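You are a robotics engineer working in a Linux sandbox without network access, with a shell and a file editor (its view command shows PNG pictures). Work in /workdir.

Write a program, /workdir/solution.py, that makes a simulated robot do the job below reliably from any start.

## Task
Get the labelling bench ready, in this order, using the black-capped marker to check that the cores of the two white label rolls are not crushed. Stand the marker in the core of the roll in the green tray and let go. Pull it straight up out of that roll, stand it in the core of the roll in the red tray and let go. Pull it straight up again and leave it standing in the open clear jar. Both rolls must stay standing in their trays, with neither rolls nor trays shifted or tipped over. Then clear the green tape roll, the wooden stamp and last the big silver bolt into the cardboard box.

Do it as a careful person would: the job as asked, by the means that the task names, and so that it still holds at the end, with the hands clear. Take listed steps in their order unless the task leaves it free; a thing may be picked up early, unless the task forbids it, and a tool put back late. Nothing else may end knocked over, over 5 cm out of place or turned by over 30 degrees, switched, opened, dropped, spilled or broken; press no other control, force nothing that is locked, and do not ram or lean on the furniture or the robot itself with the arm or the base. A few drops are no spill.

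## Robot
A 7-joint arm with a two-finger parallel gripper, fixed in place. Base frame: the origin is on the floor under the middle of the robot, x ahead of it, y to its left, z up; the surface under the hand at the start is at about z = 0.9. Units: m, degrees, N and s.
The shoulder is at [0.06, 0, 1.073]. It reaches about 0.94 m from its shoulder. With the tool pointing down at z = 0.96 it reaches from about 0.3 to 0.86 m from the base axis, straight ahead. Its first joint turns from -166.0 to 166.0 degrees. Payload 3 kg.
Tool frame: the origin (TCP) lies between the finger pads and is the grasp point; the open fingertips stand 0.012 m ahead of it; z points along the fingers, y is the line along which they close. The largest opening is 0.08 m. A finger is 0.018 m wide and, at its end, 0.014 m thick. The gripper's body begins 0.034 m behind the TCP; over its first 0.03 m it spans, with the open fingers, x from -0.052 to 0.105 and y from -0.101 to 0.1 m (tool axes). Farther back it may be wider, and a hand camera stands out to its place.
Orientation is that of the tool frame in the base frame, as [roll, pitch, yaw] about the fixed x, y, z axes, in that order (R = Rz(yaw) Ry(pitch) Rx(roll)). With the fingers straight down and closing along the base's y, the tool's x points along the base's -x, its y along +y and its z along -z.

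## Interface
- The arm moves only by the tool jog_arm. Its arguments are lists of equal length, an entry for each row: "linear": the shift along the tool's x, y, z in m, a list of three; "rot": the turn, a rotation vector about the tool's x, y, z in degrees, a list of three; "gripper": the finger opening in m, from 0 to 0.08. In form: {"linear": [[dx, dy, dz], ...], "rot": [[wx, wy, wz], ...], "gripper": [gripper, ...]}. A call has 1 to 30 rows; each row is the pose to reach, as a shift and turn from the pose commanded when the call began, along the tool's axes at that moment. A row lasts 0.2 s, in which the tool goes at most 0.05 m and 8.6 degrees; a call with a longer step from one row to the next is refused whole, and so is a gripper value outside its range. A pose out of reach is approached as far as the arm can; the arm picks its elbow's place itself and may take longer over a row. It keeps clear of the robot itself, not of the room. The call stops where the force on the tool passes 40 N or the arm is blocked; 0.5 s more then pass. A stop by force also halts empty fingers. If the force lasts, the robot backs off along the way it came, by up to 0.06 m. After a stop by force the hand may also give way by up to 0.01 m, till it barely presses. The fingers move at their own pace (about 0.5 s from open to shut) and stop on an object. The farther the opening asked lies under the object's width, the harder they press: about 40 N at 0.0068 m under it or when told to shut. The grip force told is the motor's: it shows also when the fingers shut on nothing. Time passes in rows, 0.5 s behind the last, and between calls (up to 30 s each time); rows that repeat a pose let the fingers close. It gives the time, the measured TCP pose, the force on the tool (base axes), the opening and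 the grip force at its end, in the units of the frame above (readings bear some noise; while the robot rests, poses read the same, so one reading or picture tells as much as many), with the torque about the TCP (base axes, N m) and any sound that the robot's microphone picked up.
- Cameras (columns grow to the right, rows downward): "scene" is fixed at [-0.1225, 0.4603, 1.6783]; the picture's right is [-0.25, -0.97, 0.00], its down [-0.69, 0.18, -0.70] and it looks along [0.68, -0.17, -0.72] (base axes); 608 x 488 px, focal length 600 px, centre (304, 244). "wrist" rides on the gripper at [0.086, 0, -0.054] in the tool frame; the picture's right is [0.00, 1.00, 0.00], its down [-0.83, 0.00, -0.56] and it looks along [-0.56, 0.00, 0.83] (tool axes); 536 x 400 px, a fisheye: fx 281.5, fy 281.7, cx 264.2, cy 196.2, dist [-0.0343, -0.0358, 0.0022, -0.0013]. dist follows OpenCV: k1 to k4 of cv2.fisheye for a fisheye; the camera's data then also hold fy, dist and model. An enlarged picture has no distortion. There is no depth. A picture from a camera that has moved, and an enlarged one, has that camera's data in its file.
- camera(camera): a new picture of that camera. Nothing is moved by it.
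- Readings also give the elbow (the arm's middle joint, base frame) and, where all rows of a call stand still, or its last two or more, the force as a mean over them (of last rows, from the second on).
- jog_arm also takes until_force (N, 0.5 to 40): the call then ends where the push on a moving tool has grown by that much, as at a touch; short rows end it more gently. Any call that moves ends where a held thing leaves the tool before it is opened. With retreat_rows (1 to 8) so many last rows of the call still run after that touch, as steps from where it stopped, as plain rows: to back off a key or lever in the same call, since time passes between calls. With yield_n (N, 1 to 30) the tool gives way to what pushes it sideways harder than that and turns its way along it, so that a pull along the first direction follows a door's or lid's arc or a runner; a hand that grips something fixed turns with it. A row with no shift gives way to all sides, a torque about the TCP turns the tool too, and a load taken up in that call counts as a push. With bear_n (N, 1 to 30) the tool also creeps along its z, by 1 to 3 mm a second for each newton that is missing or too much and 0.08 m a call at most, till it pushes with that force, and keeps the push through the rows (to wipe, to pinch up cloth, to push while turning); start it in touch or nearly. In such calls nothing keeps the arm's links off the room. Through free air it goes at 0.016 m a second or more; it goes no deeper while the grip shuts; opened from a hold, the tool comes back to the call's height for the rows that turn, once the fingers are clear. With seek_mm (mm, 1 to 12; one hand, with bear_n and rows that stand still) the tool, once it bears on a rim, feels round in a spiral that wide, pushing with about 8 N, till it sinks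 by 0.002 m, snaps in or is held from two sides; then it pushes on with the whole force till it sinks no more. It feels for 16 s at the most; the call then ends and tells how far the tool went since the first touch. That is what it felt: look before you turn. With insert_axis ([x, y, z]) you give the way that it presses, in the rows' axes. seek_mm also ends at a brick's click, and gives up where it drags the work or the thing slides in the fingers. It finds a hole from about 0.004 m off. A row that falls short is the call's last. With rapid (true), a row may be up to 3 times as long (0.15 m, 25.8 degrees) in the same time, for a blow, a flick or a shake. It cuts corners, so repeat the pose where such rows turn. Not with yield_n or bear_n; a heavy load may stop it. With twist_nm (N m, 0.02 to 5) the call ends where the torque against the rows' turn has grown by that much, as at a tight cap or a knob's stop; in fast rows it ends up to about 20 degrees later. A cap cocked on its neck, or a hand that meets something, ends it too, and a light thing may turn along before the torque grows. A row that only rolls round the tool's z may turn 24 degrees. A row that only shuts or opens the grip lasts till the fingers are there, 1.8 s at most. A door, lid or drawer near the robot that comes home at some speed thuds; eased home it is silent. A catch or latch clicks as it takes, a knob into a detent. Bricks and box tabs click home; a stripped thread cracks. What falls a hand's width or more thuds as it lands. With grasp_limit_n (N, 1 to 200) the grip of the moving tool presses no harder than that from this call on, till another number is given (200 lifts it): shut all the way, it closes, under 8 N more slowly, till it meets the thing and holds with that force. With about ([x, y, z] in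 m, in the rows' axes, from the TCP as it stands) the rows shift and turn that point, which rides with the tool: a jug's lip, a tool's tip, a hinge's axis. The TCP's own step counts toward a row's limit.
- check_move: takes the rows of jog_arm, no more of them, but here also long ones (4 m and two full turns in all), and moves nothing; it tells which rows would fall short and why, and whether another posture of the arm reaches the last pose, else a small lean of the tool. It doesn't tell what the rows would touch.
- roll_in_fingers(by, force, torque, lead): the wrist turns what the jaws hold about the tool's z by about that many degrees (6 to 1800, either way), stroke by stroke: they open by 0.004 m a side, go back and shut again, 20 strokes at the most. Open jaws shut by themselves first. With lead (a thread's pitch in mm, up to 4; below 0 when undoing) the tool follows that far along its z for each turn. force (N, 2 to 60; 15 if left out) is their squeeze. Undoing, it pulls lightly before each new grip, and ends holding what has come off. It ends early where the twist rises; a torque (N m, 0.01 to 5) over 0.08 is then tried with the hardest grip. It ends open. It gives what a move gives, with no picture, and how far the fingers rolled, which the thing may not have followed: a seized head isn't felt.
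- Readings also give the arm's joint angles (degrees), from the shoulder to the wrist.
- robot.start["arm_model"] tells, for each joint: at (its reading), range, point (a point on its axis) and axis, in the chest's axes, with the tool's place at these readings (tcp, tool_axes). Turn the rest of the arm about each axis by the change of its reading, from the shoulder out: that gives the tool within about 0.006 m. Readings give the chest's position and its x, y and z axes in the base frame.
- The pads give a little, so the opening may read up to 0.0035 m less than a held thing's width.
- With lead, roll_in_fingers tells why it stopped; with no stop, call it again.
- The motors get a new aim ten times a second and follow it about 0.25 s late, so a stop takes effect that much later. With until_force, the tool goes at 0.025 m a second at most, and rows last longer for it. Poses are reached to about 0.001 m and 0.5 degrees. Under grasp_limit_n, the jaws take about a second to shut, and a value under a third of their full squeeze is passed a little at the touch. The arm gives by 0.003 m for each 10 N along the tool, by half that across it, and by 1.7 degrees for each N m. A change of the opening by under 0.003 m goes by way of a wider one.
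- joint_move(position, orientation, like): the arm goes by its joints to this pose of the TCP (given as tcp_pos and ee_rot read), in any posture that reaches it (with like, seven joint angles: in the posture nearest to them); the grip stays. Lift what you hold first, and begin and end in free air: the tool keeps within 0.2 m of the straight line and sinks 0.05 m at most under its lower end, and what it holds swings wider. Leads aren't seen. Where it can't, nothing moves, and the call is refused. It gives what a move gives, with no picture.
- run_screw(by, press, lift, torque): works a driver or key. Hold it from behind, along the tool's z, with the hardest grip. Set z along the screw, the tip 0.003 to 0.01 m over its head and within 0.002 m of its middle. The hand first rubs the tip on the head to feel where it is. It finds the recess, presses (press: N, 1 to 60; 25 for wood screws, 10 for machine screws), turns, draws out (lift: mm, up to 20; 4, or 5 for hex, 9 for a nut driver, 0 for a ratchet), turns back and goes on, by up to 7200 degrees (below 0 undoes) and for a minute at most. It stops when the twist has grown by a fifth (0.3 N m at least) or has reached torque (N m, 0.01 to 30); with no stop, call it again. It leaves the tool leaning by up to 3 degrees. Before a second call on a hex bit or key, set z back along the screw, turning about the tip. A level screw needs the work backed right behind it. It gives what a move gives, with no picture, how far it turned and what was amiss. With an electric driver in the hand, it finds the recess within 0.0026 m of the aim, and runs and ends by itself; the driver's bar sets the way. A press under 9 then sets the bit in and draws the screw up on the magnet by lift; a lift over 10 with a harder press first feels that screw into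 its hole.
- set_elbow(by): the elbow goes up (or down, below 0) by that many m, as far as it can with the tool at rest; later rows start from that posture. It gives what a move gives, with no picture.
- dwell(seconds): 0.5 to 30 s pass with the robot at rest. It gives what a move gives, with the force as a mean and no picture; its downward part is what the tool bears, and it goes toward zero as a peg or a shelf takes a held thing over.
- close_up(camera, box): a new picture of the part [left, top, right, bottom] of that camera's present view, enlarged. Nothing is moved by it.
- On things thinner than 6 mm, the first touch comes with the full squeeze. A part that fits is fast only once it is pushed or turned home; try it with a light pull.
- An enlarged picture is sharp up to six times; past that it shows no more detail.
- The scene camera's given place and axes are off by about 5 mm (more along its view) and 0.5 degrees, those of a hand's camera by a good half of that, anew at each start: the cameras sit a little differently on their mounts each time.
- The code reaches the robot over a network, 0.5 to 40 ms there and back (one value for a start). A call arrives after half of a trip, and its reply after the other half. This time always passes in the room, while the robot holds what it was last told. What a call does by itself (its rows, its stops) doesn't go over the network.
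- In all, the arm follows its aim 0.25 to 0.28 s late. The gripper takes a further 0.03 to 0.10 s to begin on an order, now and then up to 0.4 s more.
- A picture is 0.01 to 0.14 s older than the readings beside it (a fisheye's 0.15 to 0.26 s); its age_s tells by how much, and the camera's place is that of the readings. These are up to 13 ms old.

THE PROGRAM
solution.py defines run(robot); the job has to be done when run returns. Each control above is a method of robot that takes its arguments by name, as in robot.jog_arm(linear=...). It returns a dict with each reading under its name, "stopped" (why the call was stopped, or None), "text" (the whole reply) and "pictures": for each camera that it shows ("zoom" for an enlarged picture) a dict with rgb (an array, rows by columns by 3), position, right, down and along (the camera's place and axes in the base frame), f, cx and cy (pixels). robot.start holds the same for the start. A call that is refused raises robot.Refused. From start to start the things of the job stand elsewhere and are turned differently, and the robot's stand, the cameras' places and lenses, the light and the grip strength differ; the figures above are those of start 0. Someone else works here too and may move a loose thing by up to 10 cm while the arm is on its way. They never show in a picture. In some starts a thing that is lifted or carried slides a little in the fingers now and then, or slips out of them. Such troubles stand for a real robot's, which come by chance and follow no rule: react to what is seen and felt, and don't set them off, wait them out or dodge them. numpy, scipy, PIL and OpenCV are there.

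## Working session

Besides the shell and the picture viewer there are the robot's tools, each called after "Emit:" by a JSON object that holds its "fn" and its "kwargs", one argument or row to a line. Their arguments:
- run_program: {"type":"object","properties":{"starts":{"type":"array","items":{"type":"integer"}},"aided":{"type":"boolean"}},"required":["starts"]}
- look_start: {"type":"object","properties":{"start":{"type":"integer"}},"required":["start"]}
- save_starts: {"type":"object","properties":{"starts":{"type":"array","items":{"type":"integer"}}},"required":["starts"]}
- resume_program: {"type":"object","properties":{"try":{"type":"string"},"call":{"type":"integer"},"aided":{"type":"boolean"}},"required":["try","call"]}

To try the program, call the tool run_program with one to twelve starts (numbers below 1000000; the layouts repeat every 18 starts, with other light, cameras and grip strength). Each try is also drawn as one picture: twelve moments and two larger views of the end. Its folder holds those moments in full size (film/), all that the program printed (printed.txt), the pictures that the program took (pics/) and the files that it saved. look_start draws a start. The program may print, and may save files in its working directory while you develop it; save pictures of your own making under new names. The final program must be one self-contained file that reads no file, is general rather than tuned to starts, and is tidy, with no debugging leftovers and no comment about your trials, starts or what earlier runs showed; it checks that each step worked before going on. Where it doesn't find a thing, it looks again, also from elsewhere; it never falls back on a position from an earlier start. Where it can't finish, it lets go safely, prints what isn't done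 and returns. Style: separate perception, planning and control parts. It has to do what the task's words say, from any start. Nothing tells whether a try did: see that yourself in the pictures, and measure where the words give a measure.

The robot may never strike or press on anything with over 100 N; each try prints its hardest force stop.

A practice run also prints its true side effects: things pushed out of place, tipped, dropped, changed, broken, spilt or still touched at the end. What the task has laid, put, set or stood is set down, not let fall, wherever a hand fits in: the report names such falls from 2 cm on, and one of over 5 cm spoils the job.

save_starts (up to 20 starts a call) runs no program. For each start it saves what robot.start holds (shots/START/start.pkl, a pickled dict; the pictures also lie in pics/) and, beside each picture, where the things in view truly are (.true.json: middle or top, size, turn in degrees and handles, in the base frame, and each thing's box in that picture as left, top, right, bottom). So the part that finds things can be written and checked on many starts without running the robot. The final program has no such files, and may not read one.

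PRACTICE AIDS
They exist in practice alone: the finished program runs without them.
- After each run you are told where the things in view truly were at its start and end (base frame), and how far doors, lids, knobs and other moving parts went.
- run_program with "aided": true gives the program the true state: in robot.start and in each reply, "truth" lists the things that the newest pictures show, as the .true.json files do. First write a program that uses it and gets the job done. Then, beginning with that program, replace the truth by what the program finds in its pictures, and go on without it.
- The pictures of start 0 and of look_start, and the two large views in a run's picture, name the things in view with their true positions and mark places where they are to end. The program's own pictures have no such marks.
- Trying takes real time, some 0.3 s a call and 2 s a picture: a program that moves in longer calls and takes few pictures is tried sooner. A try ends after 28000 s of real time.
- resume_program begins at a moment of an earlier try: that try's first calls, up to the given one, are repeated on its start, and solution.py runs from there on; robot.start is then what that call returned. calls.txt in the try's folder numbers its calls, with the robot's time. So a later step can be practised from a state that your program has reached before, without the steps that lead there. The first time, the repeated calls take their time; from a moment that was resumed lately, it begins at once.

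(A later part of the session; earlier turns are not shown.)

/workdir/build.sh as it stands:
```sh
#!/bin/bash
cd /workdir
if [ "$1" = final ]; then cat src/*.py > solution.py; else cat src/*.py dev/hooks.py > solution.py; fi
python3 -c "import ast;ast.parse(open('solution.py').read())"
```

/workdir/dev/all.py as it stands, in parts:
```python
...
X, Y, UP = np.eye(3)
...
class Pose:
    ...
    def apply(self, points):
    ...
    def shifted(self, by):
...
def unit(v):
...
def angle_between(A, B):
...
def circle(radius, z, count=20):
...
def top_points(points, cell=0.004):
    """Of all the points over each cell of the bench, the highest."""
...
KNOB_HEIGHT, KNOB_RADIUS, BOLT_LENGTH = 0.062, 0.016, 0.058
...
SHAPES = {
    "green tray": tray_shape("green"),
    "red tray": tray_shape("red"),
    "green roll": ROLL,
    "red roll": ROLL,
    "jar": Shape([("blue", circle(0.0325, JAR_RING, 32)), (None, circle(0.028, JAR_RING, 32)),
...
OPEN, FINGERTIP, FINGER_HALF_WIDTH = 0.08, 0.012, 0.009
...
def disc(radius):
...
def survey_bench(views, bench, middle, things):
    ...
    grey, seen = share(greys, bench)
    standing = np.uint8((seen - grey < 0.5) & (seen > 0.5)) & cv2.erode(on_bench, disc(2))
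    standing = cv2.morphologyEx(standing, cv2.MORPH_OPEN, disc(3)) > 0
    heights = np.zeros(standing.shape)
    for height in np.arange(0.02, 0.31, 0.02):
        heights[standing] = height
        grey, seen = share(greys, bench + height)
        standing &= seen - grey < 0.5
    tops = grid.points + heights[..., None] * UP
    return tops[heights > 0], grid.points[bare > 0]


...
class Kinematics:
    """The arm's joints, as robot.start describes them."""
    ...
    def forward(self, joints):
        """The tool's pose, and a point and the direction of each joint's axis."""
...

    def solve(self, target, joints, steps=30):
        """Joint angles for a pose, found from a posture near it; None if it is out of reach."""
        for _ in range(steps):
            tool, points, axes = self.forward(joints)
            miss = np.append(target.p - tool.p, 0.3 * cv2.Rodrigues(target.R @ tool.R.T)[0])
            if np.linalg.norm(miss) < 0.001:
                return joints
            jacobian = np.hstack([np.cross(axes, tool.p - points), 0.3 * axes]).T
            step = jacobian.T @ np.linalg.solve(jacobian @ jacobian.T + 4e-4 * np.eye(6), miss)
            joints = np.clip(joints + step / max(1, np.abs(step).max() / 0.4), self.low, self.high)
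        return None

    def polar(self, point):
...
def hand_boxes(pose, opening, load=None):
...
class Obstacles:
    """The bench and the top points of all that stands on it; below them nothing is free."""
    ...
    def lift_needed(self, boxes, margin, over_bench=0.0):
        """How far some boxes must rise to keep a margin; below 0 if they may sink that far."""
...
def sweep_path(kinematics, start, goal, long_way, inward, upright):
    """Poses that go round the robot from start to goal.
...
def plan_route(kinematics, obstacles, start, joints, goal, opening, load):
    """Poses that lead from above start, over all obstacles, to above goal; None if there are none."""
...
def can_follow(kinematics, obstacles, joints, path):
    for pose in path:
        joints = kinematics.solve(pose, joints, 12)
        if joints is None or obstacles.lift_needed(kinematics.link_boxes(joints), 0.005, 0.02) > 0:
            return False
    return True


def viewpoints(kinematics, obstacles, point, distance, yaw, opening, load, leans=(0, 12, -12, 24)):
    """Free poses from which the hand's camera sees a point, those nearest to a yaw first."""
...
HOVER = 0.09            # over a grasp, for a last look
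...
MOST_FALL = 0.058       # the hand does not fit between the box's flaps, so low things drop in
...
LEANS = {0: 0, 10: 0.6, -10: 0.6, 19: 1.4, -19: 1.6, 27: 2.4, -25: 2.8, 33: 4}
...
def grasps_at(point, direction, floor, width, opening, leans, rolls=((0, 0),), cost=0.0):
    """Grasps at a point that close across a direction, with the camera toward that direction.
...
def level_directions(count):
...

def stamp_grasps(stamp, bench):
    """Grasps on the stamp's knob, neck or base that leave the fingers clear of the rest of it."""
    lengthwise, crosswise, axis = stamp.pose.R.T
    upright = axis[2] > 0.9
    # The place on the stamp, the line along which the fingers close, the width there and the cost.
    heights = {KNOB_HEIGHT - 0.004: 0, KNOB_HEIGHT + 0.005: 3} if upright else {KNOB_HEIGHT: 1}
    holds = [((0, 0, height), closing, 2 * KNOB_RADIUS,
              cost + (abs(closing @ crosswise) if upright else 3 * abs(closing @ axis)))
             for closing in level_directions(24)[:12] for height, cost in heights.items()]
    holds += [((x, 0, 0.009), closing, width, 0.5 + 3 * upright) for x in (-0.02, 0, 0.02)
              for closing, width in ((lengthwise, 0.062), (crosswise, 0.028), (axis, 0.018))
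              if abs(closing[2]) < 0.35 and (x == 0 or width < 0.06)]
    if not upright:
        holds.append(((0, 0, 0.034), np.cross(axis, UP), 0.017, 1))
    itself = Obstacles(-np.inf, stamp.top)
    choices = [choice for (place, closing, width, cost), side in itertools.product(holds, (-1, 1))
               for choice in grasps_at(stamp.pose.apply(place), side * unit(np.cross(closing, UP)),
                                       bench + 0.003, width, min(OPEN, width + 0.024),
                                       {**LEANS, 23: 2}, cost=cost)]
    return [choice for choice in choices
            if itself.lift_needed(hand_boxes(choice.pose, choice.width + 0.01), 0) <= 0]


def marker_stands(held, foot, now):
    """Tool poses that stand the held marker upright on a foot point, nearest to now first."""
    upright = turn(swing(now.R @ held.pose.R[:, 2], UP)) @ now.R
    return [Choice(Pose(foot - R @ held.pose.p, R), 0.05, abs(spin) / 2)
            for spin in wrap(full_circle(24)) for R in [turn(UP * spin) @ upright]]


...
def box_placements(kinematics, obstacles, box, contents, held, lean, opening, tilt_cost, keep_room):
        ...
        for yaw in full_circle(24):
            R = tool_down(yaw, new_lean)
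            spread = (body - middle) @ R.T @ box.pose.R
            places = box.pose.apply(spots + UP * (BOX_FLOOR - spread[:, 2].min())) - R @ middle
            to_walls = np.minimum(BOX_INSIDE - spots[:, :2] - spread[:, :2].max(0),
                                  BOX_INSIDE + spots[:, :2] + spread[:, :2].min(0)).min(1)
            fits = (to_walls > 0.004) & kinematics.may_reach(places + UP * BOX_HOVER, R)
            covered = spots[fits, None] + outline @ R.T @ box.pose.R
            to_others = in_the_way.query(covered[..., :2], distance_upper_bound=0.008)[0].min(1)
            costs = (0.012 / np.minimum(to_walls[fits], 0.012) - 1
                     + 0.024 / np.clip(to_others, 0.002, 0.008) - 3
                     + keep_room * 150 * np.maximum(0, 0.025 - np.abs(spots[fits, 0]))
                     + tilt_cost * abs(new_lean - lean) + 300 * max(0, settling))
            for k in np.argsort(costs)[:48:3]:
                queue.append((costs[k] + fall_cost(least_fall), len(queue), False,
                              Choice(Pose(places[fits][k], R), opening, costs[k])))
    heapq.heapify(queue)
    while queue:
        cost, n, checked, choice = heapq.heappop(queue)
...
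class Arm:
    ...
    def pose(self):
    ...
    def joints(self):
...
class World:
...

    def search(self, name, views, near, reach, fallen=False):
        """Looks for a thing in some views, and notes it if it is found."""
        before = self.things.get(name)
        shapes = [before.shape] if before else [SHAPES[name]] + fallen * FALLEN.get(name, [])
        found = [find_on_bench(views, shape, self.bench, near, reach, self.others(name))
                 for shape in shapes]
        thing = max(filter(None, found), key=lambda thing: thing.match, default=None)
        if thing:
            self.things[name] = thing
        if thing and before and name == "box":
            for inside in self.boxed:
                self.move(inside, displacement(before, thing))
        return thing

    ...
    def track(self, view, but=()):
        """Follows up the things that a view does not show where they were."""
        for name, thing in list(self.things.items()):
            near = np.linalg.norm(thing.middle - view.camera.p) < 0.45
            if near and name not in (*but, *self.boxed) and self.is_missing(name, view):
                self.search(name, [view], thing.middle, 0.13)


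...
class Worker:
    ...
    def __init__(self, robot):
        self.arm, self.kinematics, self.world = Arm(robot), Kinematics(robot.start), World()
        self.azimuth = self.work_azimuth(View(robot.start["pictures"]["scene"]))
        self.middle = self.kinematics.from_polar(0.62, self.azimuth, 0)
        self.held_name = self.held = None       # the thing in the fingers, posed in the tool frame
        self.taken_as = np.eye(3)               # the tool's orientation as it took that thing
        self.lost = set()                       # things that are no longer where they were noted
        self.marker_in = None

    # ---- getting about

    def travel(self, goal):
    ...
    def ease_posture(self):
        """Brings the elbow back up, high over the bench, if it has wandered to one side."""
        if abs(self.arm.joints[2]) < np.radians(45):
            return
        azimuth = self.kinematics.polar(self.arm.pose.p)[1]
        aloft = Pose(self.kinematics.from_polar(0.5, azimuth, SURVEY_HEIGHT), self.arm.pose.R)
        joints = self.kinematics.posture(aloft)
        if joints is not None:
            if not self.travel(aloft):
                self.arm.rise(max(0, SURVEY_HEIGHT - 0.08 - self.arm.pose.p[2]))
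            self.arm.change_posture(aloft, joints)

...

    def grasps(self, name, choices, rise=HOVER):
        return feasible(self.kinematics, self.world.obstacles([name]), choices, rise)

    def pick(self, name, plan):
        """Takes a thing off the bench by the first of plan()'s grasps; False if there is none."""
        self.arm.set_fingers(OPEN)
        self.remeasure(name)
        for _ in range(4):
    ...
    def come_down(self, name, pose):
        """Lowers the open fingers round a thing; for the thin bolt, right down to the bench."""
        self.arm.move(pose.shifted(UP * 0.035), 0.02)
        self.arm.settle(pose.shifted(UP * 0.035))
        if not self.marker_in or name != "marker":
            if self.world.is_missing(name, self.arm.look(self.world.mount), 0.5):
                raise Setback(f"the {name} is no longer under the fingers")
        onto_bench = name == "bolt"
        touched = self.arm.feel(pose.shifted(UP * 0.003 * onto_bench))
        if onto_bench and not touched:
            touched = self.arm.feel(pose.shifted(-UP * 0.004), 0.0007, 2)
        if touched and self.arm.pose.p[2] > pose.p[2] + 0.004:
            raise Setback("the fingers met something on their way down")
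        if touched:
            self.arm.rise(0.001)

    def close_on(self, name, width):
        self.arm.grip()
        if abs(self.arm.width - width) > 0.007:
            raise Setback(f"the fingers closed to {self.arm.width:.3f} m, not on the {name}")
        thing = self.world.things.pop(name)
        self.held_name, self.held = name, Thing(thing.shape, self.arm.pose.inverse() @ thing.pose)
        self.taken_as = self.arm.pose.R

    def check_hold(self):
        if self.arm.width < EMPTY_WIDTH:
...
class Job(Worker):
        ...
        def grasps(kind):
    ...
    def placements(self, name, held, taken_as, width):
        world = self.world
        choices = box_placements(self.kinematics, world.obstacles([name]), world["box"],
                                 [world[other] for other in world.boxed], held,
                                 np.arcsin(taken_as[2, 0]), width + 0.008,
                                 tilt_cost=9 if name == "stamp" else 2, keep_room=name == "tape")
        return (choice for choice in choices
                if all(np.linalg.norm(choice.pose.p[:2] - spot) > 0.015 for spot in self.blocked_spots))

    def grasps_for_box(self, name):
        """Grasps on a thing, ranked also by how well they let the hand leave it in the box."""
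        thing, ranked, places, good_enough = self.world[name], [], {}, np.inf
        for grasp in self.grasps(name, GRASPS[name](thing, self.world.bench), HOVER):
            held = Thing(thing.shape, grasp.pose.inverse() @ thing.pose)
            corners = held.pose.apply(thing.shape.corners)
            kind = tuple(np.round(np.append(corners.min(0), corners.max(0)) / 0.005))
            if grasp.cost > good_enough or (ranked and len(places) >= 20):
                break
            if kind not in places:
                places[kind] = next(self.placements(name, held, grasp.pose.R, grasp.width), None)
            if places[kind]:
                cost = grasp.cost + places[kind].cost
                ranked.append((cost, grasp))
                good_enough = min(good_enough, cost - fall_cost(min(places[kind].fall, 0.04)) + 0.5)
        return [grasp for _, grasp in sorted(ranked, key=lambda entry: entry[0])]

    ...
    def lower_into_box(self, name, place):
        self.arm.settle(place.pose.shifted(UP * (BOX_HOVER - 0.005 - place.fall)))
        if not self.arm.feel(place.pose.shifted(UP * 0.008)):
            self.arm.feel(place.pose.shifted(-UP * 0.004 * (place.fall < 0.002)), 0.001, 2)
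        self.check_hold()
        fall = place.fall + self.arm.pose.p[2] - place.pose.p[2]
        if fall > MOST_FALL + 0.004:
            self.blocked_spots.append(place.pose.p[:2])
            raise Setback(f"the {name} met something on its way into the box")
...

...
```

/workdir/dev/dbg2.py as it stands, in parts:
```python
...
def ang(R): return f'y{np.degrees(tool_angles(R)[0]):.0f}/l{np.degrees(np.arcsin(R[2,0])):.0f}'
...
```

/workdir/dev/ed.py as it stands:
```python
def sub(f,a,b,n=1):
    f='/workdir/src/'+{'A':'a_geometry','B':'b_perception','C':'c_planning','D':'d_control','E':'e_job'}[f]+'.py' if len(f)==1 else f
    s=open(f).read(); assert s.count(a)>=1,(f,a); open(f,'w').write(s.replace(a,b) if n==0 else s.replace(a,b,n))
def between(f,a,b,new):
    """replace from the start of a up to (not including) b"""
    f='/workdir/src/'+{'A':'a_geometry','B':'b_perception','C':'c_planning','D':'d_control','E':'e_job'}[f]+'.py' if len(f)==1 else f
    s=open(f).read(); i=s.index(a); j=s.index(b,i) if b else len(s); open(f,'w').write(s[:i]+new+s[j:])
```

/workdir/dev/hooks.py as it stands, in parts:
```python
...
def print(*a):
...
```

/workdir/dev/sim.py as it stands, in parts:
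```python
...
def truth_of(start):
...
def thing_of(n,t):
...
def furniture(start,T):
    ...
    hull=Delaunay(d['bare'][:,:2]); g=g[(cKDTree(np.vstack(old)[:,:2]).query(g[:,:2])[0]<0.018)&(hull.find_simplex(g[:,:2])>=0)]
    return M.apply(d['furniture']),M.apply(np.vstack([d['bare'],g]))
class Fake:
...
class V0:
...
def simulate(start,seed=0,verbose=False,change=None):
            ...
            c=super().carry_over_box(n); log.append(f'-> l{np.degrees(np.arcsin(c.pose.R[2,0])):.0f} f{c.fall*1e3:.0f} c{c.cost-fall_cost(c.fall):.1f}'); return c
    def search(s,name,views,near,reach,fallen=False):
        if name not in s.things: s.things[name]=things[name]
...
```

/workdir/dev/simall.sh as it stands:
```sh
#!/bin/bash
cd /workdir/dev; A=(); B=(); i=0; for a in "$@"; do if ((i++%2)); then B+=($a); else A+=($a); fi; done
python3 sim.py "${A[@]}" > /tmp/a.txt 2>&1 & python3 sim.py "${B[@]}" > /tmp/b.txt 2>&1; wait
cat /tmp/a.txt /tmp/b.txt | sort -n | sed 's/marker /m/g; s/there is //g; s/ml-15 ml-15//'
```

View /tmp/m.png

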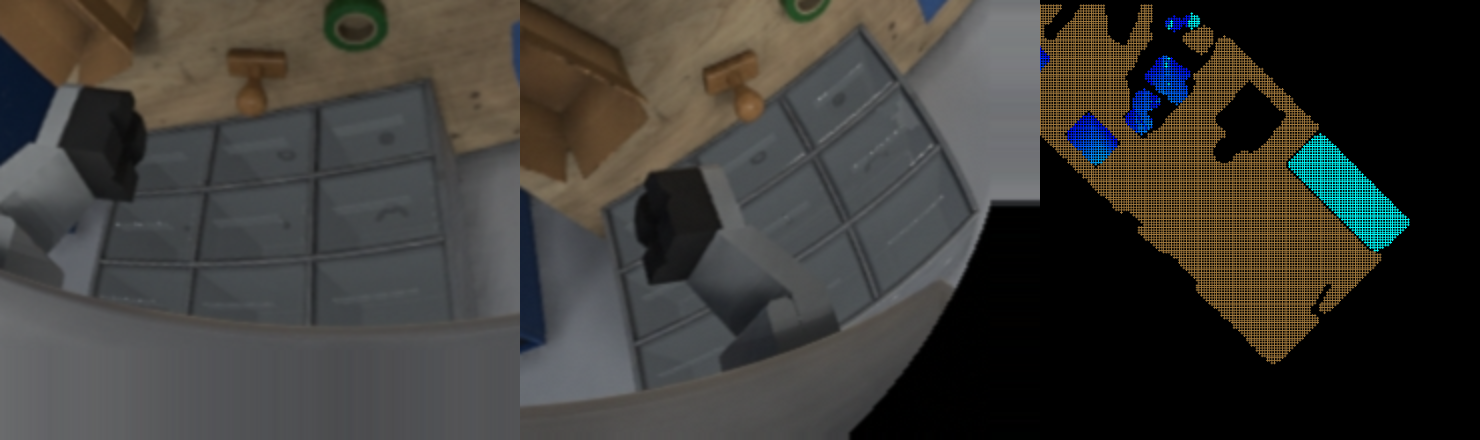

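```bash
cd /workdir/dev; python3 - <<'E'
from ed import *
sub('B','''    tops = grid.points + heights[..., None] * UP
''','''    # Tall furniture has handles that are too thin and clear to be seen.
    heights = np.maximum(heights, cv2.dilate(heights * (heights > 0.25), disc(3)))
    tops = grid.points + heights[..., None] * UP
''')
sub('/workdir/dev/sim.py',"    return M.apply(d['furniture']),","""    f=d['furniture']
    if int(sorted(glob.glob(f'/workdir/runs/*_start{src}/views.pkl'))[-1].split('/')[3][:3])<=10:
        tall=f[f[:,2]>1.15]; f=top_points(np.vstack([f]+[tall+o for o in circle(0.023,0,12)]),0.008)
    return M.apply(f),""")
between('C','def stamp_grasps','def marker_stands','''def stamp_grasps(stamp, bench):
    """Grasps on the stamp's knob, neck or base."""
    lengthwise, crosswise, axis = stamp.pose.R.T
    upright = axis[2] > 0.9
    # The place on the stamp, the line along which the fingers close, the width there and the cost.
    heights = {KNOB_HEIGHT - 0.004: 0, KNOB_HEIGHT + 0.004: 3} if upright else {KNOB_HEIGHT: 1}
    holds = [((0, 0, height), closing, 2 * KNOB_RADIUS, cost + 3 * abs(closing @ axis))
             for closing in level_directions(24)[:12] for height, cost in heights.items()]
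    holds += [((x, 0, 0.009), closing, width, 0.5 + 3 * upright) for x in (-0.02, 0, 0.02)
              for closing, width in ((lengthwise, 0.062), (crosswise, 0.028), (axis, 0.018))
              if abs(closing[2]) < 0.35 and (x == 0 or width < 0.06)]
    if not upright:
        holds.append(((0, 0, 0.034), np.cross(axis, UP), 0.017, 1))
    choices = []
    for (place, closing, width, cost), side in itertools.product(holds, (-1, 1)):
        rolls = {0: 0, -12: 3, 12: 3} if place[2] > 0.05 else {0: 0}
        choices += grasps_at(stamp.pose.apply(place), side * unit(np.cross(closing, UP)), bench + 0.003,
                             width, min(OPEN, width + 0.024), {**LEANS, 23: 2}, rolls, cost)
    if upright:
        return choices
    itself = Obstacles(-np.inf, stamp.top)
    return [choice for choice in choices
            if itself.lift_needed(hand_boxes(choice.pose, choice.width + 0.01), 0) <= 0]


''')
sub('C','''    holds += [((x, 0, 0.009), closing, width, 0.5 + 3 * upright) for x in (-0.02, 0, 0.02)
              for closing, width in ((lengthwise, 0.062), (crosswise, 0.028), (axis, 0.018))
              if abs(closing[2]) < 0.35 and (x == 0 or width < 0.06)]
    if not upright:
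''','''    if not upright:
        holds += [((x, 0, 0.009), closing, width, 0.5) for x in (-0.02, 0, 0.02)
                  for closing, width in ((lengthwise, 0.062), (crosswise, 0.028), (axis, 0.018))
                  if abs(closing[2]) < 0.35 and (x == 0 or width < 0.06)]
''')
sub('C','''"""Grasps on the stamp's knob, neck or base."""''','''"""Grasps on the stamp's knob, and on its neck and base if it has fallen over."""''')
sub('C','''distance_upper_bound=0.008)[0].min(1)''','''distance_upper_bound=0.012)[0].min(1)''')
sub('C','''+ 0.024 / np.clip(to_others, 0.002, 0.008) - 3''','''+ np.interp(to_others, [0.002, 0.004, 0.007, 0.012], [25, 7, 2, 0])''')
sub('E','(ranked and len(places) >= 20)','(ranked and len(places) >= 70)')
sub('E','''        self.marker_in = None

    # ---- getting about''','''        self.marker_in = None
        self.failed_grasps = []

    # ---- getting about''')
sub('E','''    def grasps(self, name, choices, rise=HOVER):
''','''    def grasps(self, name, choices, rise=HOVER):
        """The grasps that can be done, best first; those like a failed one come last."""
        for choice, failed in itertools.product(choices, self.failed_grasps):
            if (np.linalg.norm(choice.pose.p - failed.p) < 0.02
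                    and angle_between(choice.pose.R, failed.R) < 0.4):
                choice.cost += 5
''')
sub('E','''        onto_bench = name == "bolt"
''','''        self.failed_grasps.append(pose)         # until the thing is held
        onto_bench = name == "bolt"
''')
sub('E','''        self.taken_as = self.arm.pose.R

''','''        self.taken_as, self.failed_grasps = self.arm.pose.R, []

''')
sub('E','def search(self, name, views, near, reach, fallen=False):','def search(self, name, views, near, reach, fallen=False, surer_by=0.0):')
sub('E','''        thing = max(filter(None, found), key=lambda thing: thing.match, default=None)
''','''        thing = max((thing for thing in found if thing and thing.match >= thing.shape.least_match + surer_by),
                    key=lambda thing: thing.match, default=None)
''')
sub('E','self.search(name, [view], thing.middle, 0.13)\n','self.search(name, [view], thing.middle, 0.13, surer_by=0.15)\n')
sub('E','''        fall = place.fall + self.arm.pose.p[2] - place.pose.p[2]
        if fall > MOST_FALL + 0.004:
''','''        short_by = self.arm.pose.p[2] - place.pose.p[2]
        fall = place.fall + short_by
        if fall > MOST_FALL + 0.004 or (short_by > 0.007 and len(self.blocked_spots) < 2):
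''')
sub('E','- spot) > 0.015 for spot','- spot) > 0.006 for spot')
sub('/workdir/dev/sim.py',"near,reach,fallen=False):","near,reach,fallen=False,**k):")
E
./simall.sh 2 3 4 6 7 8 9 11 13 14 | cut -c1-200
```

```text
2 0 OK   46s r0.84 ml0 ml38  tape l-10 -> l-19 f41 c2.7 stamp l-19 -> l-25 f26 c2.8 bolt l-10 -> l-19 f46 c1.8
3 0 OK   38s r0.82 ml32  tape l-10 -> l-10 f41 c1.3 stamp l-24 -> l-24 f32 c4.9 bolt l0 -> l-10 f43 c1.8
4 0 OK   24s r0.54 ml26  tape l0 -> l0 f38 c1.2 stamp l-19 -> l-19 f5 c2.7 bolt l0 -> l0 f43 c0.0
6 0 OK   28s r0.81 ml38  tape l10 -> l10 f41 c1.5 stamp l-10 -> l-10 f19 c1.2 bolt l19 -> l10 f41 c1.5
7 0 OK   27s r0.80 ml38  tape l-25 -> l-10 f32 c3.9 stamp l19 -> l19 f6 c0.4 bolt l-0 -> l-0 f43 c0.0
8 0 OK   26s r0.63 ml0 ml38  tape l-10 -> l0 f32 c2.9 stamp l0 -> l0 f0 c0.6 bolt l-10 -> l0 f37 c1.8
9 0 OK   32s r0.81 ml38  tape l-10 -> l-10 f41 c1.4 stamp l-10 -> l-25 f6 c3.8 bolt l-0 -> l-10 f43 c2.1
11 0 OK   20s r0.76 ml38  tape l0 -> l0 f38 c0.9 stamp l-19 -> l-10 f7 c3.0 bolt l0 -> l0 f43 c0.0
13 0 OK   23s r0.75 ml38  tape l0 -> l0 f38 c0.9 stamp l22 -> l27 f17 c3.6 bolt l-0 -> l0 f43 c0.0
14 0 OK   35s r0.82 ml38  tape l-10 -> l-10 f41 c0.9 stamp l19 -> l19 f24 c0.6 bolt l-10 -> l-10 f46 c0.1
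```

```bash
cd /workdir/dev; grep 'let go bolt' ../runs/010_start14/log.txt | cut -c1-120; python3 - <<'E'
from dbg2 import *
import re
l=[l for l in open('/workdir/runs/010_start14/log.txt') if 'let go bolt' in l][0]
q=np.radians([int(x) for x in re.search(r'q\[(.*?)\]',l).group(1).split()])
T=truth_of(14); k=Kinematics(Fake(14).start); fur,bare=furniture(14,T); th={n:thing_of(n,T[TN[n]]) for n in SHAPES}
ob=Obstacles(0.9,np.vstack([fur]+[t.top for t in th.values()]))
p=k.forward(q)[0].shifted(UP*0.075); q=k.solve(p,q); print(np.degrees(q).round())
for v in itertools.islice(viewpoints(k,ob,th['box'].middle,0.22,k.polar(th['box'].middle)[1]+np.pi,0.08,None),12):
    path=sweep_path(k,p,v,False,0.08,0.7)
    print(ang(v.R),round(k.polar(v.p)[0],2),v.p[2].round(2),plan_route(k,ob,p,q,v,0.08,None) is not None,max(ob.lift_needed(hand_boxes(x,0.08),0.02,0.025) for x in path).round(3))
E
```

```text
[246 461s] let go bolt p[0.8567 0.1963 0.9683] yaw-149 lean-10 q[ 27  59 -30  49  31  68 -28] w0.0084 [0.0, -0.2, -0.1] AttributeError: 'NoneType' object has no attribute 'degrees'

The above exception was the direct cause of the following exception:

Traceback (most recent call last):
  File "<stdin>", line 7, in <module>
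TypeError: loop of ufunc does not support argument 0 of type NoneType which has no callable degrees method
```

```bash
cd /workdir/dev; python3 - <<'E'
from ed import *
sub('C','''    def solve(self, target, joints, steps=30):
        """Joint angles for a pose, found from a posture near it; None if it is out of reach."""
''','''    def solve(self, target, joints, steps=30, slack=0.0):
        """Joint angles for a pose, found from a posture near it; None if it is out of reach."""
        low, high = self.low - slack, self.high + slack
''')
sub('C','/ 0.4), self.low, self.high)','/ 0.4), low, high)')
sub('C','joints = kinematics.solve(pose, joints, 12)','joints = kinematics.solve(pose, joints, 12, slack=0.12)')
sub('E','abs(self.arm.joints[2]) < np.radians(45)','abs(self.arm.joints[2]) < np.radians(28)')
E
cd ..; ./build.sh; grep -h 'holding\|let go' runs/010_*/log.txt | grep -o 'q\[.*\] w' | tr -d 'q[]w' | awk '{print $3}' | sort -n | awk '{a[NR]=$1} END{for(i=1;i<=NR;i+=6) printf a[i]" "; print a[NR]}'; grep -c joint_move runs/010_*/calls.txt | tr '\n' ' '
```

```text
-87 -44 -39 -34 -32 -30 -27 -24 -20 -14 -11 -7 -5 -1 2 4 10 12 14 18 44
runs/010_start10/calls.txt:0 runs/010_start11/calls.txt:0 runs/010_start13/calls.txt:1 runs/010_start14/calls.txt:0 runs/010_start15/calls.txt:0 runs/010_start16/calls.txt:0 runs/010_start17/calls.txt:0 runs/010_start8/calls.txt:1 runs/010_start9/calls.txt:1 
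```

Emit:
{"fn": "run_program", "kwargs": {
  "starts": [20,21,22,24,25,29,30],
  "aided": true
}}

```text
start 20: the program ran to its end; ended at 558 s after 310 calls; force stops 0; side effects: none; picture: runs/011_start20/film.png
truly, at the start (base frame, m): marker pen middle [0.453, 0.412, 0.909], turned 137.0 degrees; pass tray middle [0.552, 0.438, 0.914], turned -135.0 degrees; table stand middle [-0.605, -1.644, 0.37], turned -135.0 degrees; reject tray middle [0.453, 0.537, 0.914], turned -135.0 degrees; sample jar middle [0.366, 0.574, 0.941], turned -135.0 degrees; insulating tape middle [0.547, 0.171, 0.909], turned -142.0 degrees; cardboard box middle [0.88, 0.18, 0.944], turned -92.0 degrees; rubber stamp middle [0.644, 0.245, 0.939], turned -95.0 degrees; bolt middle [0.711, 0.164, 0.909], turned -44.0 degrees; label roll middle [0.552, 0.438, 0.933], turned -135.0 degrees; label roll middle [0.453, 0.537, 0.933], turned -135.0 degrees
truly, at the end (base frame, m): marker pen middle [0.368, 0.573, 0.971], turned 101.0 degrees; pass tray middle [0.552, 0.438, 0.914], turned -135.0 degrees; reject tray middle [0.453, 0.537, 0.914], turned -135.0 degrees; sample jar middle [0.366, 0.574, 0.941], turned -135.0 degrees; insulating tape middle [0.886, 0.162, 0.913], turned 45.0 degrees; cardboard box middle [0.88, 0.18, 0.944], turned -92.0 degrees; rubber stamp middle [0.881, 0.215, 0.943], turned 166.0 degrees; bolt middle [0.852, 0.148, 0.926], turned 70.0 degrees; label roll middle [0.552, 0.438, 0.933], turned -135.0 degrees; label roll middle [0.453, 0.537, 0.933], turned -135.0 degrees; cable tie middle [0.771, 0.06, 0.902], turned -39.0 degrees; cable tie middle [0.756, 0.045, 0.902], turned -42.0 degrees; cable tie middle [0.741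, 0.03, 0.902], turned -45.0 degrees; top right fixings cabinet drawer middle [1.06, 0.368, 1.132], slid to 0.0 (shut 0.0, open 0.125); middle right fixings cabinet drawer middle [1.06, 0.368, 1.035], slid to 0.0 (shut 0.0, open 0.125); top middle fixings cabinet drawer middle [0.969, 0.46, 1.132], slid to 0.0 (shut 0.0, open 0.125)
truly, parts that move: print button slides from 0 (shut) to 2 (open) mm: -0 at the start, -0 to -0 on the way, -0 at the end; top middle fixings cabinet drawer slides from 0 (shut) to 125 (open) mm: 0 at the start, 0 to 0 on the way, 0 at the end; top left fixings cabinet drawer slides from 0 (shut) to 125 (open) mm: 0 at the start, 0 to 0 on the way, 0 at the end; printer lid turns from 0 (shut) to 105 (open) degrees: -0 at the start, -0 to -0 on the way, -0 at the end; middle left fixings cabinet drawer slides from 0 (shut) to 125 (open) mm: 0 at the start, 0 to 0 on the way, 0 at the end; bottom left fixings cabinet drawer slides from 0 (shut) to 125 (open) mm: 0 at the start, 0 to 0 on the way, 0 at the end; middle middle fixings cabinet drawer slides from 0 (shut) to 125 (open) mm: 0 at the start, 0 to 0 on the way, 0 at the end; top right fixings cabinet drawer slides from 0 (shut) to 125 (open) mm: 0 at the start, 0 to 0 on the way, 0 at the end

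start 21: the program ran to its end; ended at 518 s after 286 calls; force stops 0; side effects: none; picture: runs/011_start21/film.png
truly, at the start (base frame, m): marker pen middle [0.429, 0.192, 0.909], turned 132.0 degrees; pass tray middle [0.516, 0.403, 0.914], turned -135.0 degrees; table stand middle [-0.64, -1.68, 0.37], turned -135.0 degrees; reject tray middle [0.417, 0.502, 0.914], turned -135.0 degrees; sample jar middle [0.308, 0.332, 0.941], turned 95.0 degrees; insulating tape middle [0.661, 0.128, 0.909], turned -164.0 degrees; cardboard box middle [0.844, 0.225, 0.944], turned -145.0 degrees; rubber stamp middle [0.694, 0.533, 0.939], turned -166.0 degrees; bolt middle [0.561, 0.227, 0.909], turned 32.0 degrees; label roll middle [0.516, 0.403, 0.933], turned -135.0 degrees; label roll middle [0.417, 0.502, 0.933], turned -135.0 degrees; print button middle [0.334, 0.649, 0.976], slid to -0.0 (shut 0.0, open 0.002)
truly, at the end (base frame, m): marker pen middle [0.309, 0.33, 0.971], turned 79.0 degrees; reject tray middle [0.417, 0.502, 0.914], turned -135.0 degrees; sample jar middle [0.308, 0.332, 0.941], turned 95.0 degrees; insulating tape middle [0.829, 0.209, 0.913], turned 127.0 degrees; cardboard box middle [0.844, 0.225, 0.944], turned -145.0 degrees; rubber stamp middle [0.877, 0.236, 0.943], turned -49.0 degrees; bolt middle [0.842, 0.248, 0.923], turned 83.0 degrees; top middle fixings cabinet drawer middle [0.933, 0.424, 1.132], slid to 0.0 (shut 0.0, open 0.125); top right fixings cabinet drawer middle [1.025, 0.333, 1.132], slid to 0.0 (shut 0.0, open 0.125); middle middle fixings cabinet drawer middle [0.933, 0.424, 1.035], slid to 0.0 (shut 0.0, open 0.125); middle right fixings cabinet drawer middle [1.025, 0.333, 1.035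], slid to 0.0 (shut 0.0, open 0.125); cable tie middle [0.735, 0.024, 0.902], turned -39.0 degrees; bottom middle fixings cabinet drawer middle [0.933, 0.424, 0.938], slid to 0.0 (shut 0.0, open 0.125); bottom right fixings cabinet drawer middle [1.025, 0.333, 0.938], slid to 0.0 (shut 0.0, open 0.125); cable tie middle [0.721, 0.009, 0.902], turned -42.0 degrees; top left fixings cabinet drawer middle [0.842, 0.516, 1.132], slid to 0.0 (shut 0.0, open 0.125)
truly, parts that move: print button slides from 0 (shut) to 2 (open) mm: -0 at the start, -0 to -0 on the way, -0 at the end; printer lid turns from 0 (shut) to 105 (open) degrees: -0 at the start, -0 to -0 on the way, -0 at the end; top middle fixings cabinet drawer slides from 0 (shut) to 125 (open) mm: 0 at the start, 0 to 0 on the way, 0 at the end; top left fixings cabinet drawer slides from 0 (shut) to 125 (open) mm: 0 at the start, 0 to 0 on the way, 0 at the end; top right fixings cabinet drawer slides from 0 (shut) to 125 (open) mm: 0 at the start, 0 to 0 on the way, 0 at the end; middle middle fixings cabinet drawer slides from 0 (shut) to 125 (open) mm: 0 at the start, 0 to 0 on the way, 0 at the end; middle left fixings cabinet drawer slides from 0 (shut) to 125 (open) mm: 0 at the start, 0 to 0 on the way, 0 at the end; bottom left fixings cabinet drawer slides from 0 (shut) to 125 (open) mm: 0 at the start, 0 to 0 on the way, 0 at the end

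start 22: the program ran to its end; ended at 270 s after 157 calls; force stops 0; side effects: none; picture: runs/011_start22/film.png
truly, at the start (base frame, m): marker pen middle [0.31, 0.489, 0.909], turned 112.0 degrees; pass tray middle [0.233, 0.615, 0.914], turned -135.0 degrees; table stand middle [-0.923, -1.467, 0.37], turned -135.0 degrees; reject tray middle [0.134, 0.714, 0.914], turned -135.0 degrees; sample jar middle [0.048, 0.751, 0.941], turned -135.0 degrees; insulating tape middle [0.406, 0.402, 0.909], turned 5.0 degrees; cardboard box middle [0.513, 0.299, 0.944], turned 128.0 degrees; rubber stamp middle [0.484, 0.608, 0.939], turned 58.0 degrees; bolt middle [0.192, 0.391, 0.909], turned -36.0 degrees; label roll middle [0.233, 0.615, 0.933], turned -135.0 degrees; label roll middle [0.134, 0.714, 0.933], turned -135.0 degrees; cable tie middle [0.438, 0.221, 0.902], turned -42.0 degrees; cable tie middle [0.423, 0.206, 0.902], turned -45.0 degrees; cable tie middle [0.452, 0.236, 0.902], turned -39.0 degrees
truly, at the end (base frame, m): marker pen middle [0.136, 0.713, 0.971], turned 83.0 degrees; pass tray middle [0.233, 0.615, 0.914], turned -135.0 degrees; table stand middle [-0.923, -1.467, 0.37], turned -135.0 degrees; reject tray middle [0.134, 0.714, 0.914], turned -135.0 degrees; sample jar middle [0.048, 0.751, 0.941], turned -135.0 degrees; cardboard box middle [0.513, 0.299, 0.944], turned 128.0 degrees; rubber stamp middle [0.484, 0.608, 0.939], turned 58.0 degrees; label roll middle [0.233, 0.615, 0.933], turned -135.0 degrees; label roll middle [0.134, 0.714, 0.933], turned -135.0 degrees; print button middle [0.051, 0.861, 0.976], slid to -0.0 (shut 0.0, open 0.002); jar lid middle [0.268, 0.762, 0.907], turned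 49.0 degrees; printer lid middle [0.086, 0.939, 0.98], turned to -0.0 degrees (shut 0.0, open 105.0); label printer middle [0.053, 0.905, 0.937], turned -45.0 degrees; shop rag middle [0.351, 0.869, 0.9]; ink pad middle [-0.149, 0.799, 0.908], turned -135.0 degrees; top left fixings cabinet drawer middle [0.559, 0.728, 1.132], slid to 0.0 (shut 0.0, open 0.125)
truly, parts that move: top left fixings cabinet drawer slides from 0 (shut) to 125 (open) mm: 0 at the start, 0 to 0 on the way, 0 at the end; top middle fixings cabinet drawer slides from 0 (shut) to 125 (open) mm: 0 at the start, 0 to 0 on the way, 0 at the end; top right fixings cabinet drawer slides from 0 (shut) to 125 (open) mm: 0 at the start, 0 to 0 on the way, 0 at the end; middle middle fixings cabinet drawer slides from 0 (shut) to 125 (open) mm: 0 at the start, 0 to 0 on the way, 0 at the end; middle right fixings cabinet drawer slides from 0 (shut) to 125 (open) mm: 0 at the start, 0 to 0 on the way, 0 at the end; print button slides from 0 (shut) to 2 (open) mm: -0 at the start, -0 to -0 on the way, -0 at the end; printer lid turns from 0 (shut) to 105 (open) degrees: -0 at the start, -0 to -0 on the way, -0 at the end; middle left fixings cabinet drawer slides from 0 (shut) to 125 (open) mm: 0 at the start, 0 to 0 on the way, 0 at the end
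NOT done: stand the marker in the jar
NOT done: put the tape in the box
NOT done: put the stamp in the box
NOT done: put the bolt in the box

start 24: the program ran to its end; ended at 461 s after 275 calls; force stops 0; side effects: none; picture: runs/011_start24/film.png
truly, at the start (base frame, m): marker pen middle [0.407, 0.223, 0.909], turned -60.0 degrees; pass tray middle [0.551, 0.368, 0.914], turned -135.0 degrees; table stand middle [-0.604, -1.715, 0.37], turned -135.0 degrees; reject tray middle [0.452, 0.467, 0.914], turned -135.0 degrees; sample jar middle [0.366, 0.503, 0.941], turned -135.0 degrees; insulating tape middle [0.444, 0.306, 0.909], turned 14.0 degrees; cardboard box middle [0.853, 0.151, 0.944], turned 20.0 degrees; rubber stamp middle [0.785, 0.338, 0.939], turned 172.0 degrees; bolt middle [0.681, 0.214, 0.909], turned -112.0 degrees; label roll middle [0.551, 0.368, 0.933], turned -135.0 degrees; label roll middle [0.452, 0.467, 0.933], turned -135.0 degrees
truly, at the end (base frame, m): marker pen middle [0.367, 0.504, 0.971], turned 102.0 degrees; pass tray middle [0.551, 0.368, 0.914], turned -135.0 degrees; reject tray middle [0.452, 0.467, 0.914], turned -135.0 degrees; sample jar middle [0.366, 0.503, 0.941], turned -135.0 degrees; insulating tape middle [0.834, 0.138, 0.913], turned -42.0 degrees; cardboard box middle [0.853, 0.151, 0.944], turned 20.0 degrees; rubber stamp middle [0.883, 0.162, 0.943], turned 112.0 degrees; bolt middle [0.827, 0.138, 0.932], turned -106.0 degrees; label roll middle [0.551, 0.368, 0.933], turned -135.0 degrees; label roll middle [0.452, 0.467, 0.933], turned -135.0 degrees; cable tie middle [0.771, -0.011, 0.902], turned -39.0 degrees; cable tie middle [0.756, -0.026, 0.902], turned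 -42.0 degrees; cable tie middle [0.741, -0.041, 0.902], turned -45.0 degrees; top right fixings cabinet drawer middle [1.06, 0.298, 1.132], slid to 0.0 (shut 0.0, open 0.125); top middle fixings cabinet drawer middle [0.969, 0.389, 1.132], slid to 0.0 (shut 0.0, open 0.125); middle right fixings cabinet drawer middle [1.06, 0.298, 1.035], slid to 0.0 (shut 0.0, open 0.125)
truly, parts that move: print button slides from 0 (shut) to 2 (open) mm: -0 at the start, -0 to -0 on the way, -0 at the end; printer lid turns from 0 (shut) to 105 (open) degrees: -0 at the start, -0 to -0 on the way, -0 at the end; top middle fixings cabinet drawer slides from 0 (shut) to 125 (open) mm: 0 at the start, 0 to 0 on the way, 0 at the end; top left fixings cabinet drawer slides from 0 (shut) to 125 (open) mm: 0 at the start, 0 to 0 on the way, 0 at the end; top right fixings cabinet drawer slides from 0 (shut) to 125 (open) mm: 0 at the start, 0 to 0 on the way, 0 at the end; middle middle fixings cabinet drawer slides from 0 (shut) to 125 (open) mm: 0 at the start, 0 to 0 on the way, 0 at the end; middle left fixings cabinet drawer slides from 0 (shut) to 125 (open) mm: 0 at the start, 0 to 0 on the way, 0 at the end; bottom left fixings cabinet drawer slides from 0 (shut) to 125 (open) mm: 0 at the start, 0 to 0 on the way, 0 at the end

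start 25: the program ran to its end; ended at 466 s after 257 calls; force stops 0; side effects: none; picture: runs/011_start25/film.png
truly, at the start (base frame, m): marker pen middle [0.439, 0.363, 0.909], turned -146.0 degrees; pass tray middle [0.552, 0.438, 0.914], turned -135.0 degrees; table stand middle [-0.605, -1.644, 0.37], turned -135.0 degrees; reject tray middle [0.453, 0.537, 0.914], turned -135.0 degrees; sample jar middle [0.249, 0.477, 0.941], turned 154.0 degrees; insulating tape middle [0.816, 0.416, 0.909], turned -69.0 degrees; cardboard box middle [0.855, 0.122, 0.944], turned 29.0 degrees; rubber stamp middle [0.648, 0.147, 0.939], turned 120.0 degrees; bolt middle [0.429, 0.247, 0.909], turned 21.0 degrees; label roll middle [0.552, 0.438, 0.933], turned -135.0 degrees; label roll middle [0.453, 0.537, 0.933], turned -135.0 degrees; print button middle [0.37, 0.684, 0.976], slid to -0.0 (shut 0.0, open 0.002); ink pad middle [0.17, 0.622, 0.908], turned -135.0 degrees
truly, at the end (base frame, m): marker pen middle [0.25, 0.477, 0.971], turned 60.0 degrees; pass tray middle [0.552, 0.438, 0.914], turned -135.0 degrees; table stand middle [-0.605, -1.644, 0.37], turned -135.0 degrees; reject tray middle [0.453, 0.537, 0.914], turned -135.0 degrees; sample jar middle [0.249, 0.477, 0.941], turned 154.0 degrees; insulating tape middle [0.87, 0.134, 0.913], turned -149.0 degrees; cardboard box middle [0.855, 0.122, 0.944], turned 29.0 degrees; rubber stamp middle [0.824, 0.105, 0.943], turned -61.0 degrees; bolt middle [0.867, 0.137, 0.932], turned 178.0 degrees; label roll middle [0.551, 0.438, 0.933], turned -135.0 degrees; label roll middle [0.453, 0.537, 0.933], turned -135.0 degrees; cable tie middle [0.771, 0.06, 0.902], turned -39.0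 degrees; cable tie middle [0.756, 0.045, 0.902], turned -42.0 degrees; cable tie middle [0.741, 0.03, 0.902], turned -45.0 degrees; top right fixings cabinet drawer middle [1.06, 0.368, 1.132], slid to 0.0 (shut 0.0, open 0.125); middle right fixings cabinet drawer middle [1.06, 0.368, 1.035], slid to 0.0 (shut 0.0, open 0.125)
truly, parts that move: print button slides from 0 (shut) to 2 (open) mm: -0 at the start, -0 to -0 on the way, -0 at the end; top middle fixings cabinet drawer slides from 0 (shut) to 125 (open) mm: 0 at the start, 0 to 0 on the way, 0 at the end; top left fixings cabinet drawer slides from 0 (shut) to 125 (open) mm: 0 at the start, 0 to 0 on the way, 0 at the end; printer lid turns from 0 (shut) to 105 (open) degrees: -0 at the start, -0 to -0 on the way, -0 at the end; middle left fixings cabinet drawer slides from 0 (shut) to 125 (open) mm: 0 at the start, 0 to 0 on the way, 0 at the end; bottom left fixings cabinet drawer slides from 0 (shut) to 125 (open) mm: 0 at the start, 0 to 0 on the way, 0 at the end; top right fixings cabinet drawer slides from 0 (shut) to 125 (open) mm: 0 at the start, 0 to 0 on the way, 0 at the end; middle right fixings cabinet drawer slides from 0 (shut) to 125 (open) mm: 0 at the start, 0 to 0 on the way, 0 at the end

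start 29: the program ran to its end; ended at 431 s after 248 calls; force stops 0; side effects: none; picture: runs/011_start29/film.png
truly, at the start (base frame, m): marker pen middle [0.448, 0.145, 0.909], turned -47.0 degrees; pass tray middle [0.552, 0.368, 0.914], turned -135.0 degrees; table stand middle [-0.605, -1.715, 0.37], turned -135.0 degrees; reject tray middle [0.453, 0.467, 0.914], turned -135.0 degrees; sample jar middle [0.325, 0.329, 0.941], turned 105.0 degrees; insulating tape middle [0.732, 0.361, 0.909], turned 149.0 degrees; cardboard box middle [0.814, 0.088, 0.944], turned 59.0 degrees; rubber stamp middle [0.832, 0.298, 0.939], turned 115.0 degrees; bolt middle [0.712, 0.255, 0.909], turned 109.0 degrees; label roll middle [0.552, 0.368, 0.933], turned -135.0 degrees; label roll middle [0.453, 0.467, 0.933], turned -135.0 degrees; print button middle [0.37, 0.613, 0.976], slid to -0.0 (shut 0.0, open 0.002); jar lid middle [0.587, 0.515, 0.907], turned 49.0 degrees
truly, at the end (base frame, m): marker pen middle [0.325, 0.327, 0.971], turned 66.0 degrees; pass tray middle [0.552, 0.368, 0.914], turned -135.0 degrees; reject tray middle [0.453, 0.467, 0.914], turned -135.0 degrees; sample jar middle [0.325, 0.329, 0.941], turned 105.0 degrees; insulating tape middle [0.805, 0.071, 0.913], turned 75.0 degrees; cardboard box middle [0.814, 0.088, 0.944], turned 59.0 degrees; rubber stamp middle [0.832, 0.112, 0.943], turned 143.0 degrees; bolt middle [0.805, 0.068, 0.932], turned -2.0 degrees; label roll middle [0.552, 0.368, 0.933], turned -135.0 degrees; label roll middle [0.453, 0.467, 0.933], turned -135.0 degrees; cable tie middle [0.771, -0.011, 0.902], turned -39.0 degrees; cable tie middle [0.756, -0.026, 0.902], turned -42.0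 degrees; cable tie middle [0.741, -0.041, 0.902], turned -45.0 degrees; top right fixings cabinet drawer middle [1.06, 0.297, 1.132], slid to 0.0 (shut 0.0, open 0.125); middle right fixings cabinet drawer middle [1.06, 0.297, 1.035], slid to 0.0 (shut 0.0, open 0.125); top middle fixings cabinet drawer middle [0.969, 0.389, 1.132], slid to 0.0 (shut 0.0, open 0.125)
truly, parts that move: print button slides from 0 (shut) to 2 (open) mm: -0 at the start, -0 to -0 on the way, -0 at the end; printer lid turns from 0 (shut) to 105 (open) degrees: -0 at the start, -0 to -0 on the way, -0 at the end; top middle fixings cabinet drawer slides from 0 (shut) to 125 (open) mm: 0 at the start, 0 to 0 on the way, 0 at the end; top left fixings cabinet drawer slides from 0 (shut) to 125 (open) mm: 0 at the start, 0 to 0 on the way, 0 at the end; top right fixings cabinet drawer slides from 0 (shut) to 125 (open) mm: 0 at the start, 0 to 0 on the way, 0 at the end; middle left fixings cabinet drawer slides from 0 (shut) to 125 (open) mm: 0 at the start, 0 to 0 on the way, 0 at the end; bottom left fixings cabinet drawer slides from 0 (shut) to 125 (open) mm: 0 at the start, 0 to 0 on the way, 0 at the end; right workbench drawer slides from 0 (shut) to 415 (open) mm: 0 at the start, 0 to 0 on the way, 0 at the end

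start 30: the program ran to its end; ended at 421 s after 245 calls; force stops 0; side effects: none; picture: runs/011_start30/film.png
truly, at the start (base frame, m): marker pen middle [0.366, 0.274, 0.909], turned -42.0 degrees; pass tray middle [0.481, 0.368, 0.914], turned -135.0 degrees; table stand middle [-0.675, -1.715, 0.37], turned -135.0 degrees; reject tray middle [0.382, 0.467, 0.914], turned -135.0 degrees; sample jar middle [0.477, 0.532, 0.941], turned -127.0 degrees; insulating tape middle [0.529, 0.107, 0.909], turned -55.0 degrees; cardboard box middle [0.712, 0.151, 0.944], turned -159.0 degrees; rubber stamp middle [0.796, 0.266, 0.939], turned -16.0 degrees; bolt middle [0.464, 0.066, 0.909], turned 149.0 degrees; label roll middle [0.481, 0.368, 0.933], turned -135.0 degrees; label roll middle [0.382, 0.467, 0.933], turned -135.0 degrees; print button middle [0.299, 0.613, 0.976], slid to -0.0 (shut 0.0, open 0.002); printer lid middle [0.334, 0.691, 0.98], turned to -0.0 degrees (shut 0.0, open 105.0); label printer middle [0.3, 0.657, 0.937], turned -45.0 degrees; jar lid middle [0.435, 0.603, 0.907], turned 161.0 degrees
truly, at the end (base frame, m): marker pen middle [0.477, 0.532, 0.971], turned 78.0 degrees; pass tray middle [0.481, 0.368, 0.914], turned -135.0 degrees; table stand middle [-0.675, -1.715, 0.37], turned -135.0 degrees; reject tray middle [0.382, 0.467, 0.914], turned -135.0 degrees; sample jar middle [0.477, 0.532, 0.941], turned -127.0 degrees; insulating tape middle [0.737, 0.162, 0.913], turned -114.0 degrees; cardboard box middle [0.712, 0.151, 0.944], turned -159.0 degrees; rubber stamp middle [0.685, 0.14, 0.943], turned -79.0 degrees; bolt middle [0.731, 0.158, 0.932], turned -31.0 degrees; label roll middle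 [0.481, 0.368, 0.933], turned -135.0 degrees; label roll middle [0.382, 0.467, 0.933], turned -135.0 degrees; cable tie middle [0.685, -0.026, 0.902], turned -42.0 degrees; cable tie middle [0.7, -0.011, 0.902], turned -39.0 degrees; cable tie middle [0.67, -0.041, 0.902], turned -45.0 degrees
truly, parts that move: print button slides from 0 (shut) to 2 (open) mm: -0 at the start, -0 to -0 on the way, -0 at the end; printer lid turns from 0 (shut) to 105 (open) degrees: -0 at the start, -0 to -0 on the way, -0 at the end; top left fixings cabinet drawer slides from 0 (shut) to 125 (open) mm: 0 at the start, 0 to 0 on the way, 0 at the end; top middle fixings cabinet drawer slides from 0 (shut) to 125 (open) mm: 0 at the start, 0 to 0 on the way, 0 at the end; top right fixings cabinet drawer slides from 0 (shut) to 125 (open) mm: 0 at the start, 0 to 0 on the way, 0 at the end; middle middle fixings cabinet drawer slides from 0 (shut) to 125 (open) mm: 0 at the start, 0 to 0 on the way, 0 at the end; middle left fixings cabinet drawer slides from 0 (shut) to 125 (open) mm: 0 at the start, 0 to 0 on the way, 0 at the end; bottom left fixings cabinet drawer slides from 0 (shut) to 125 (open) mm: 0 at the start, 0 to 0 on the way, 0 at the end
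```

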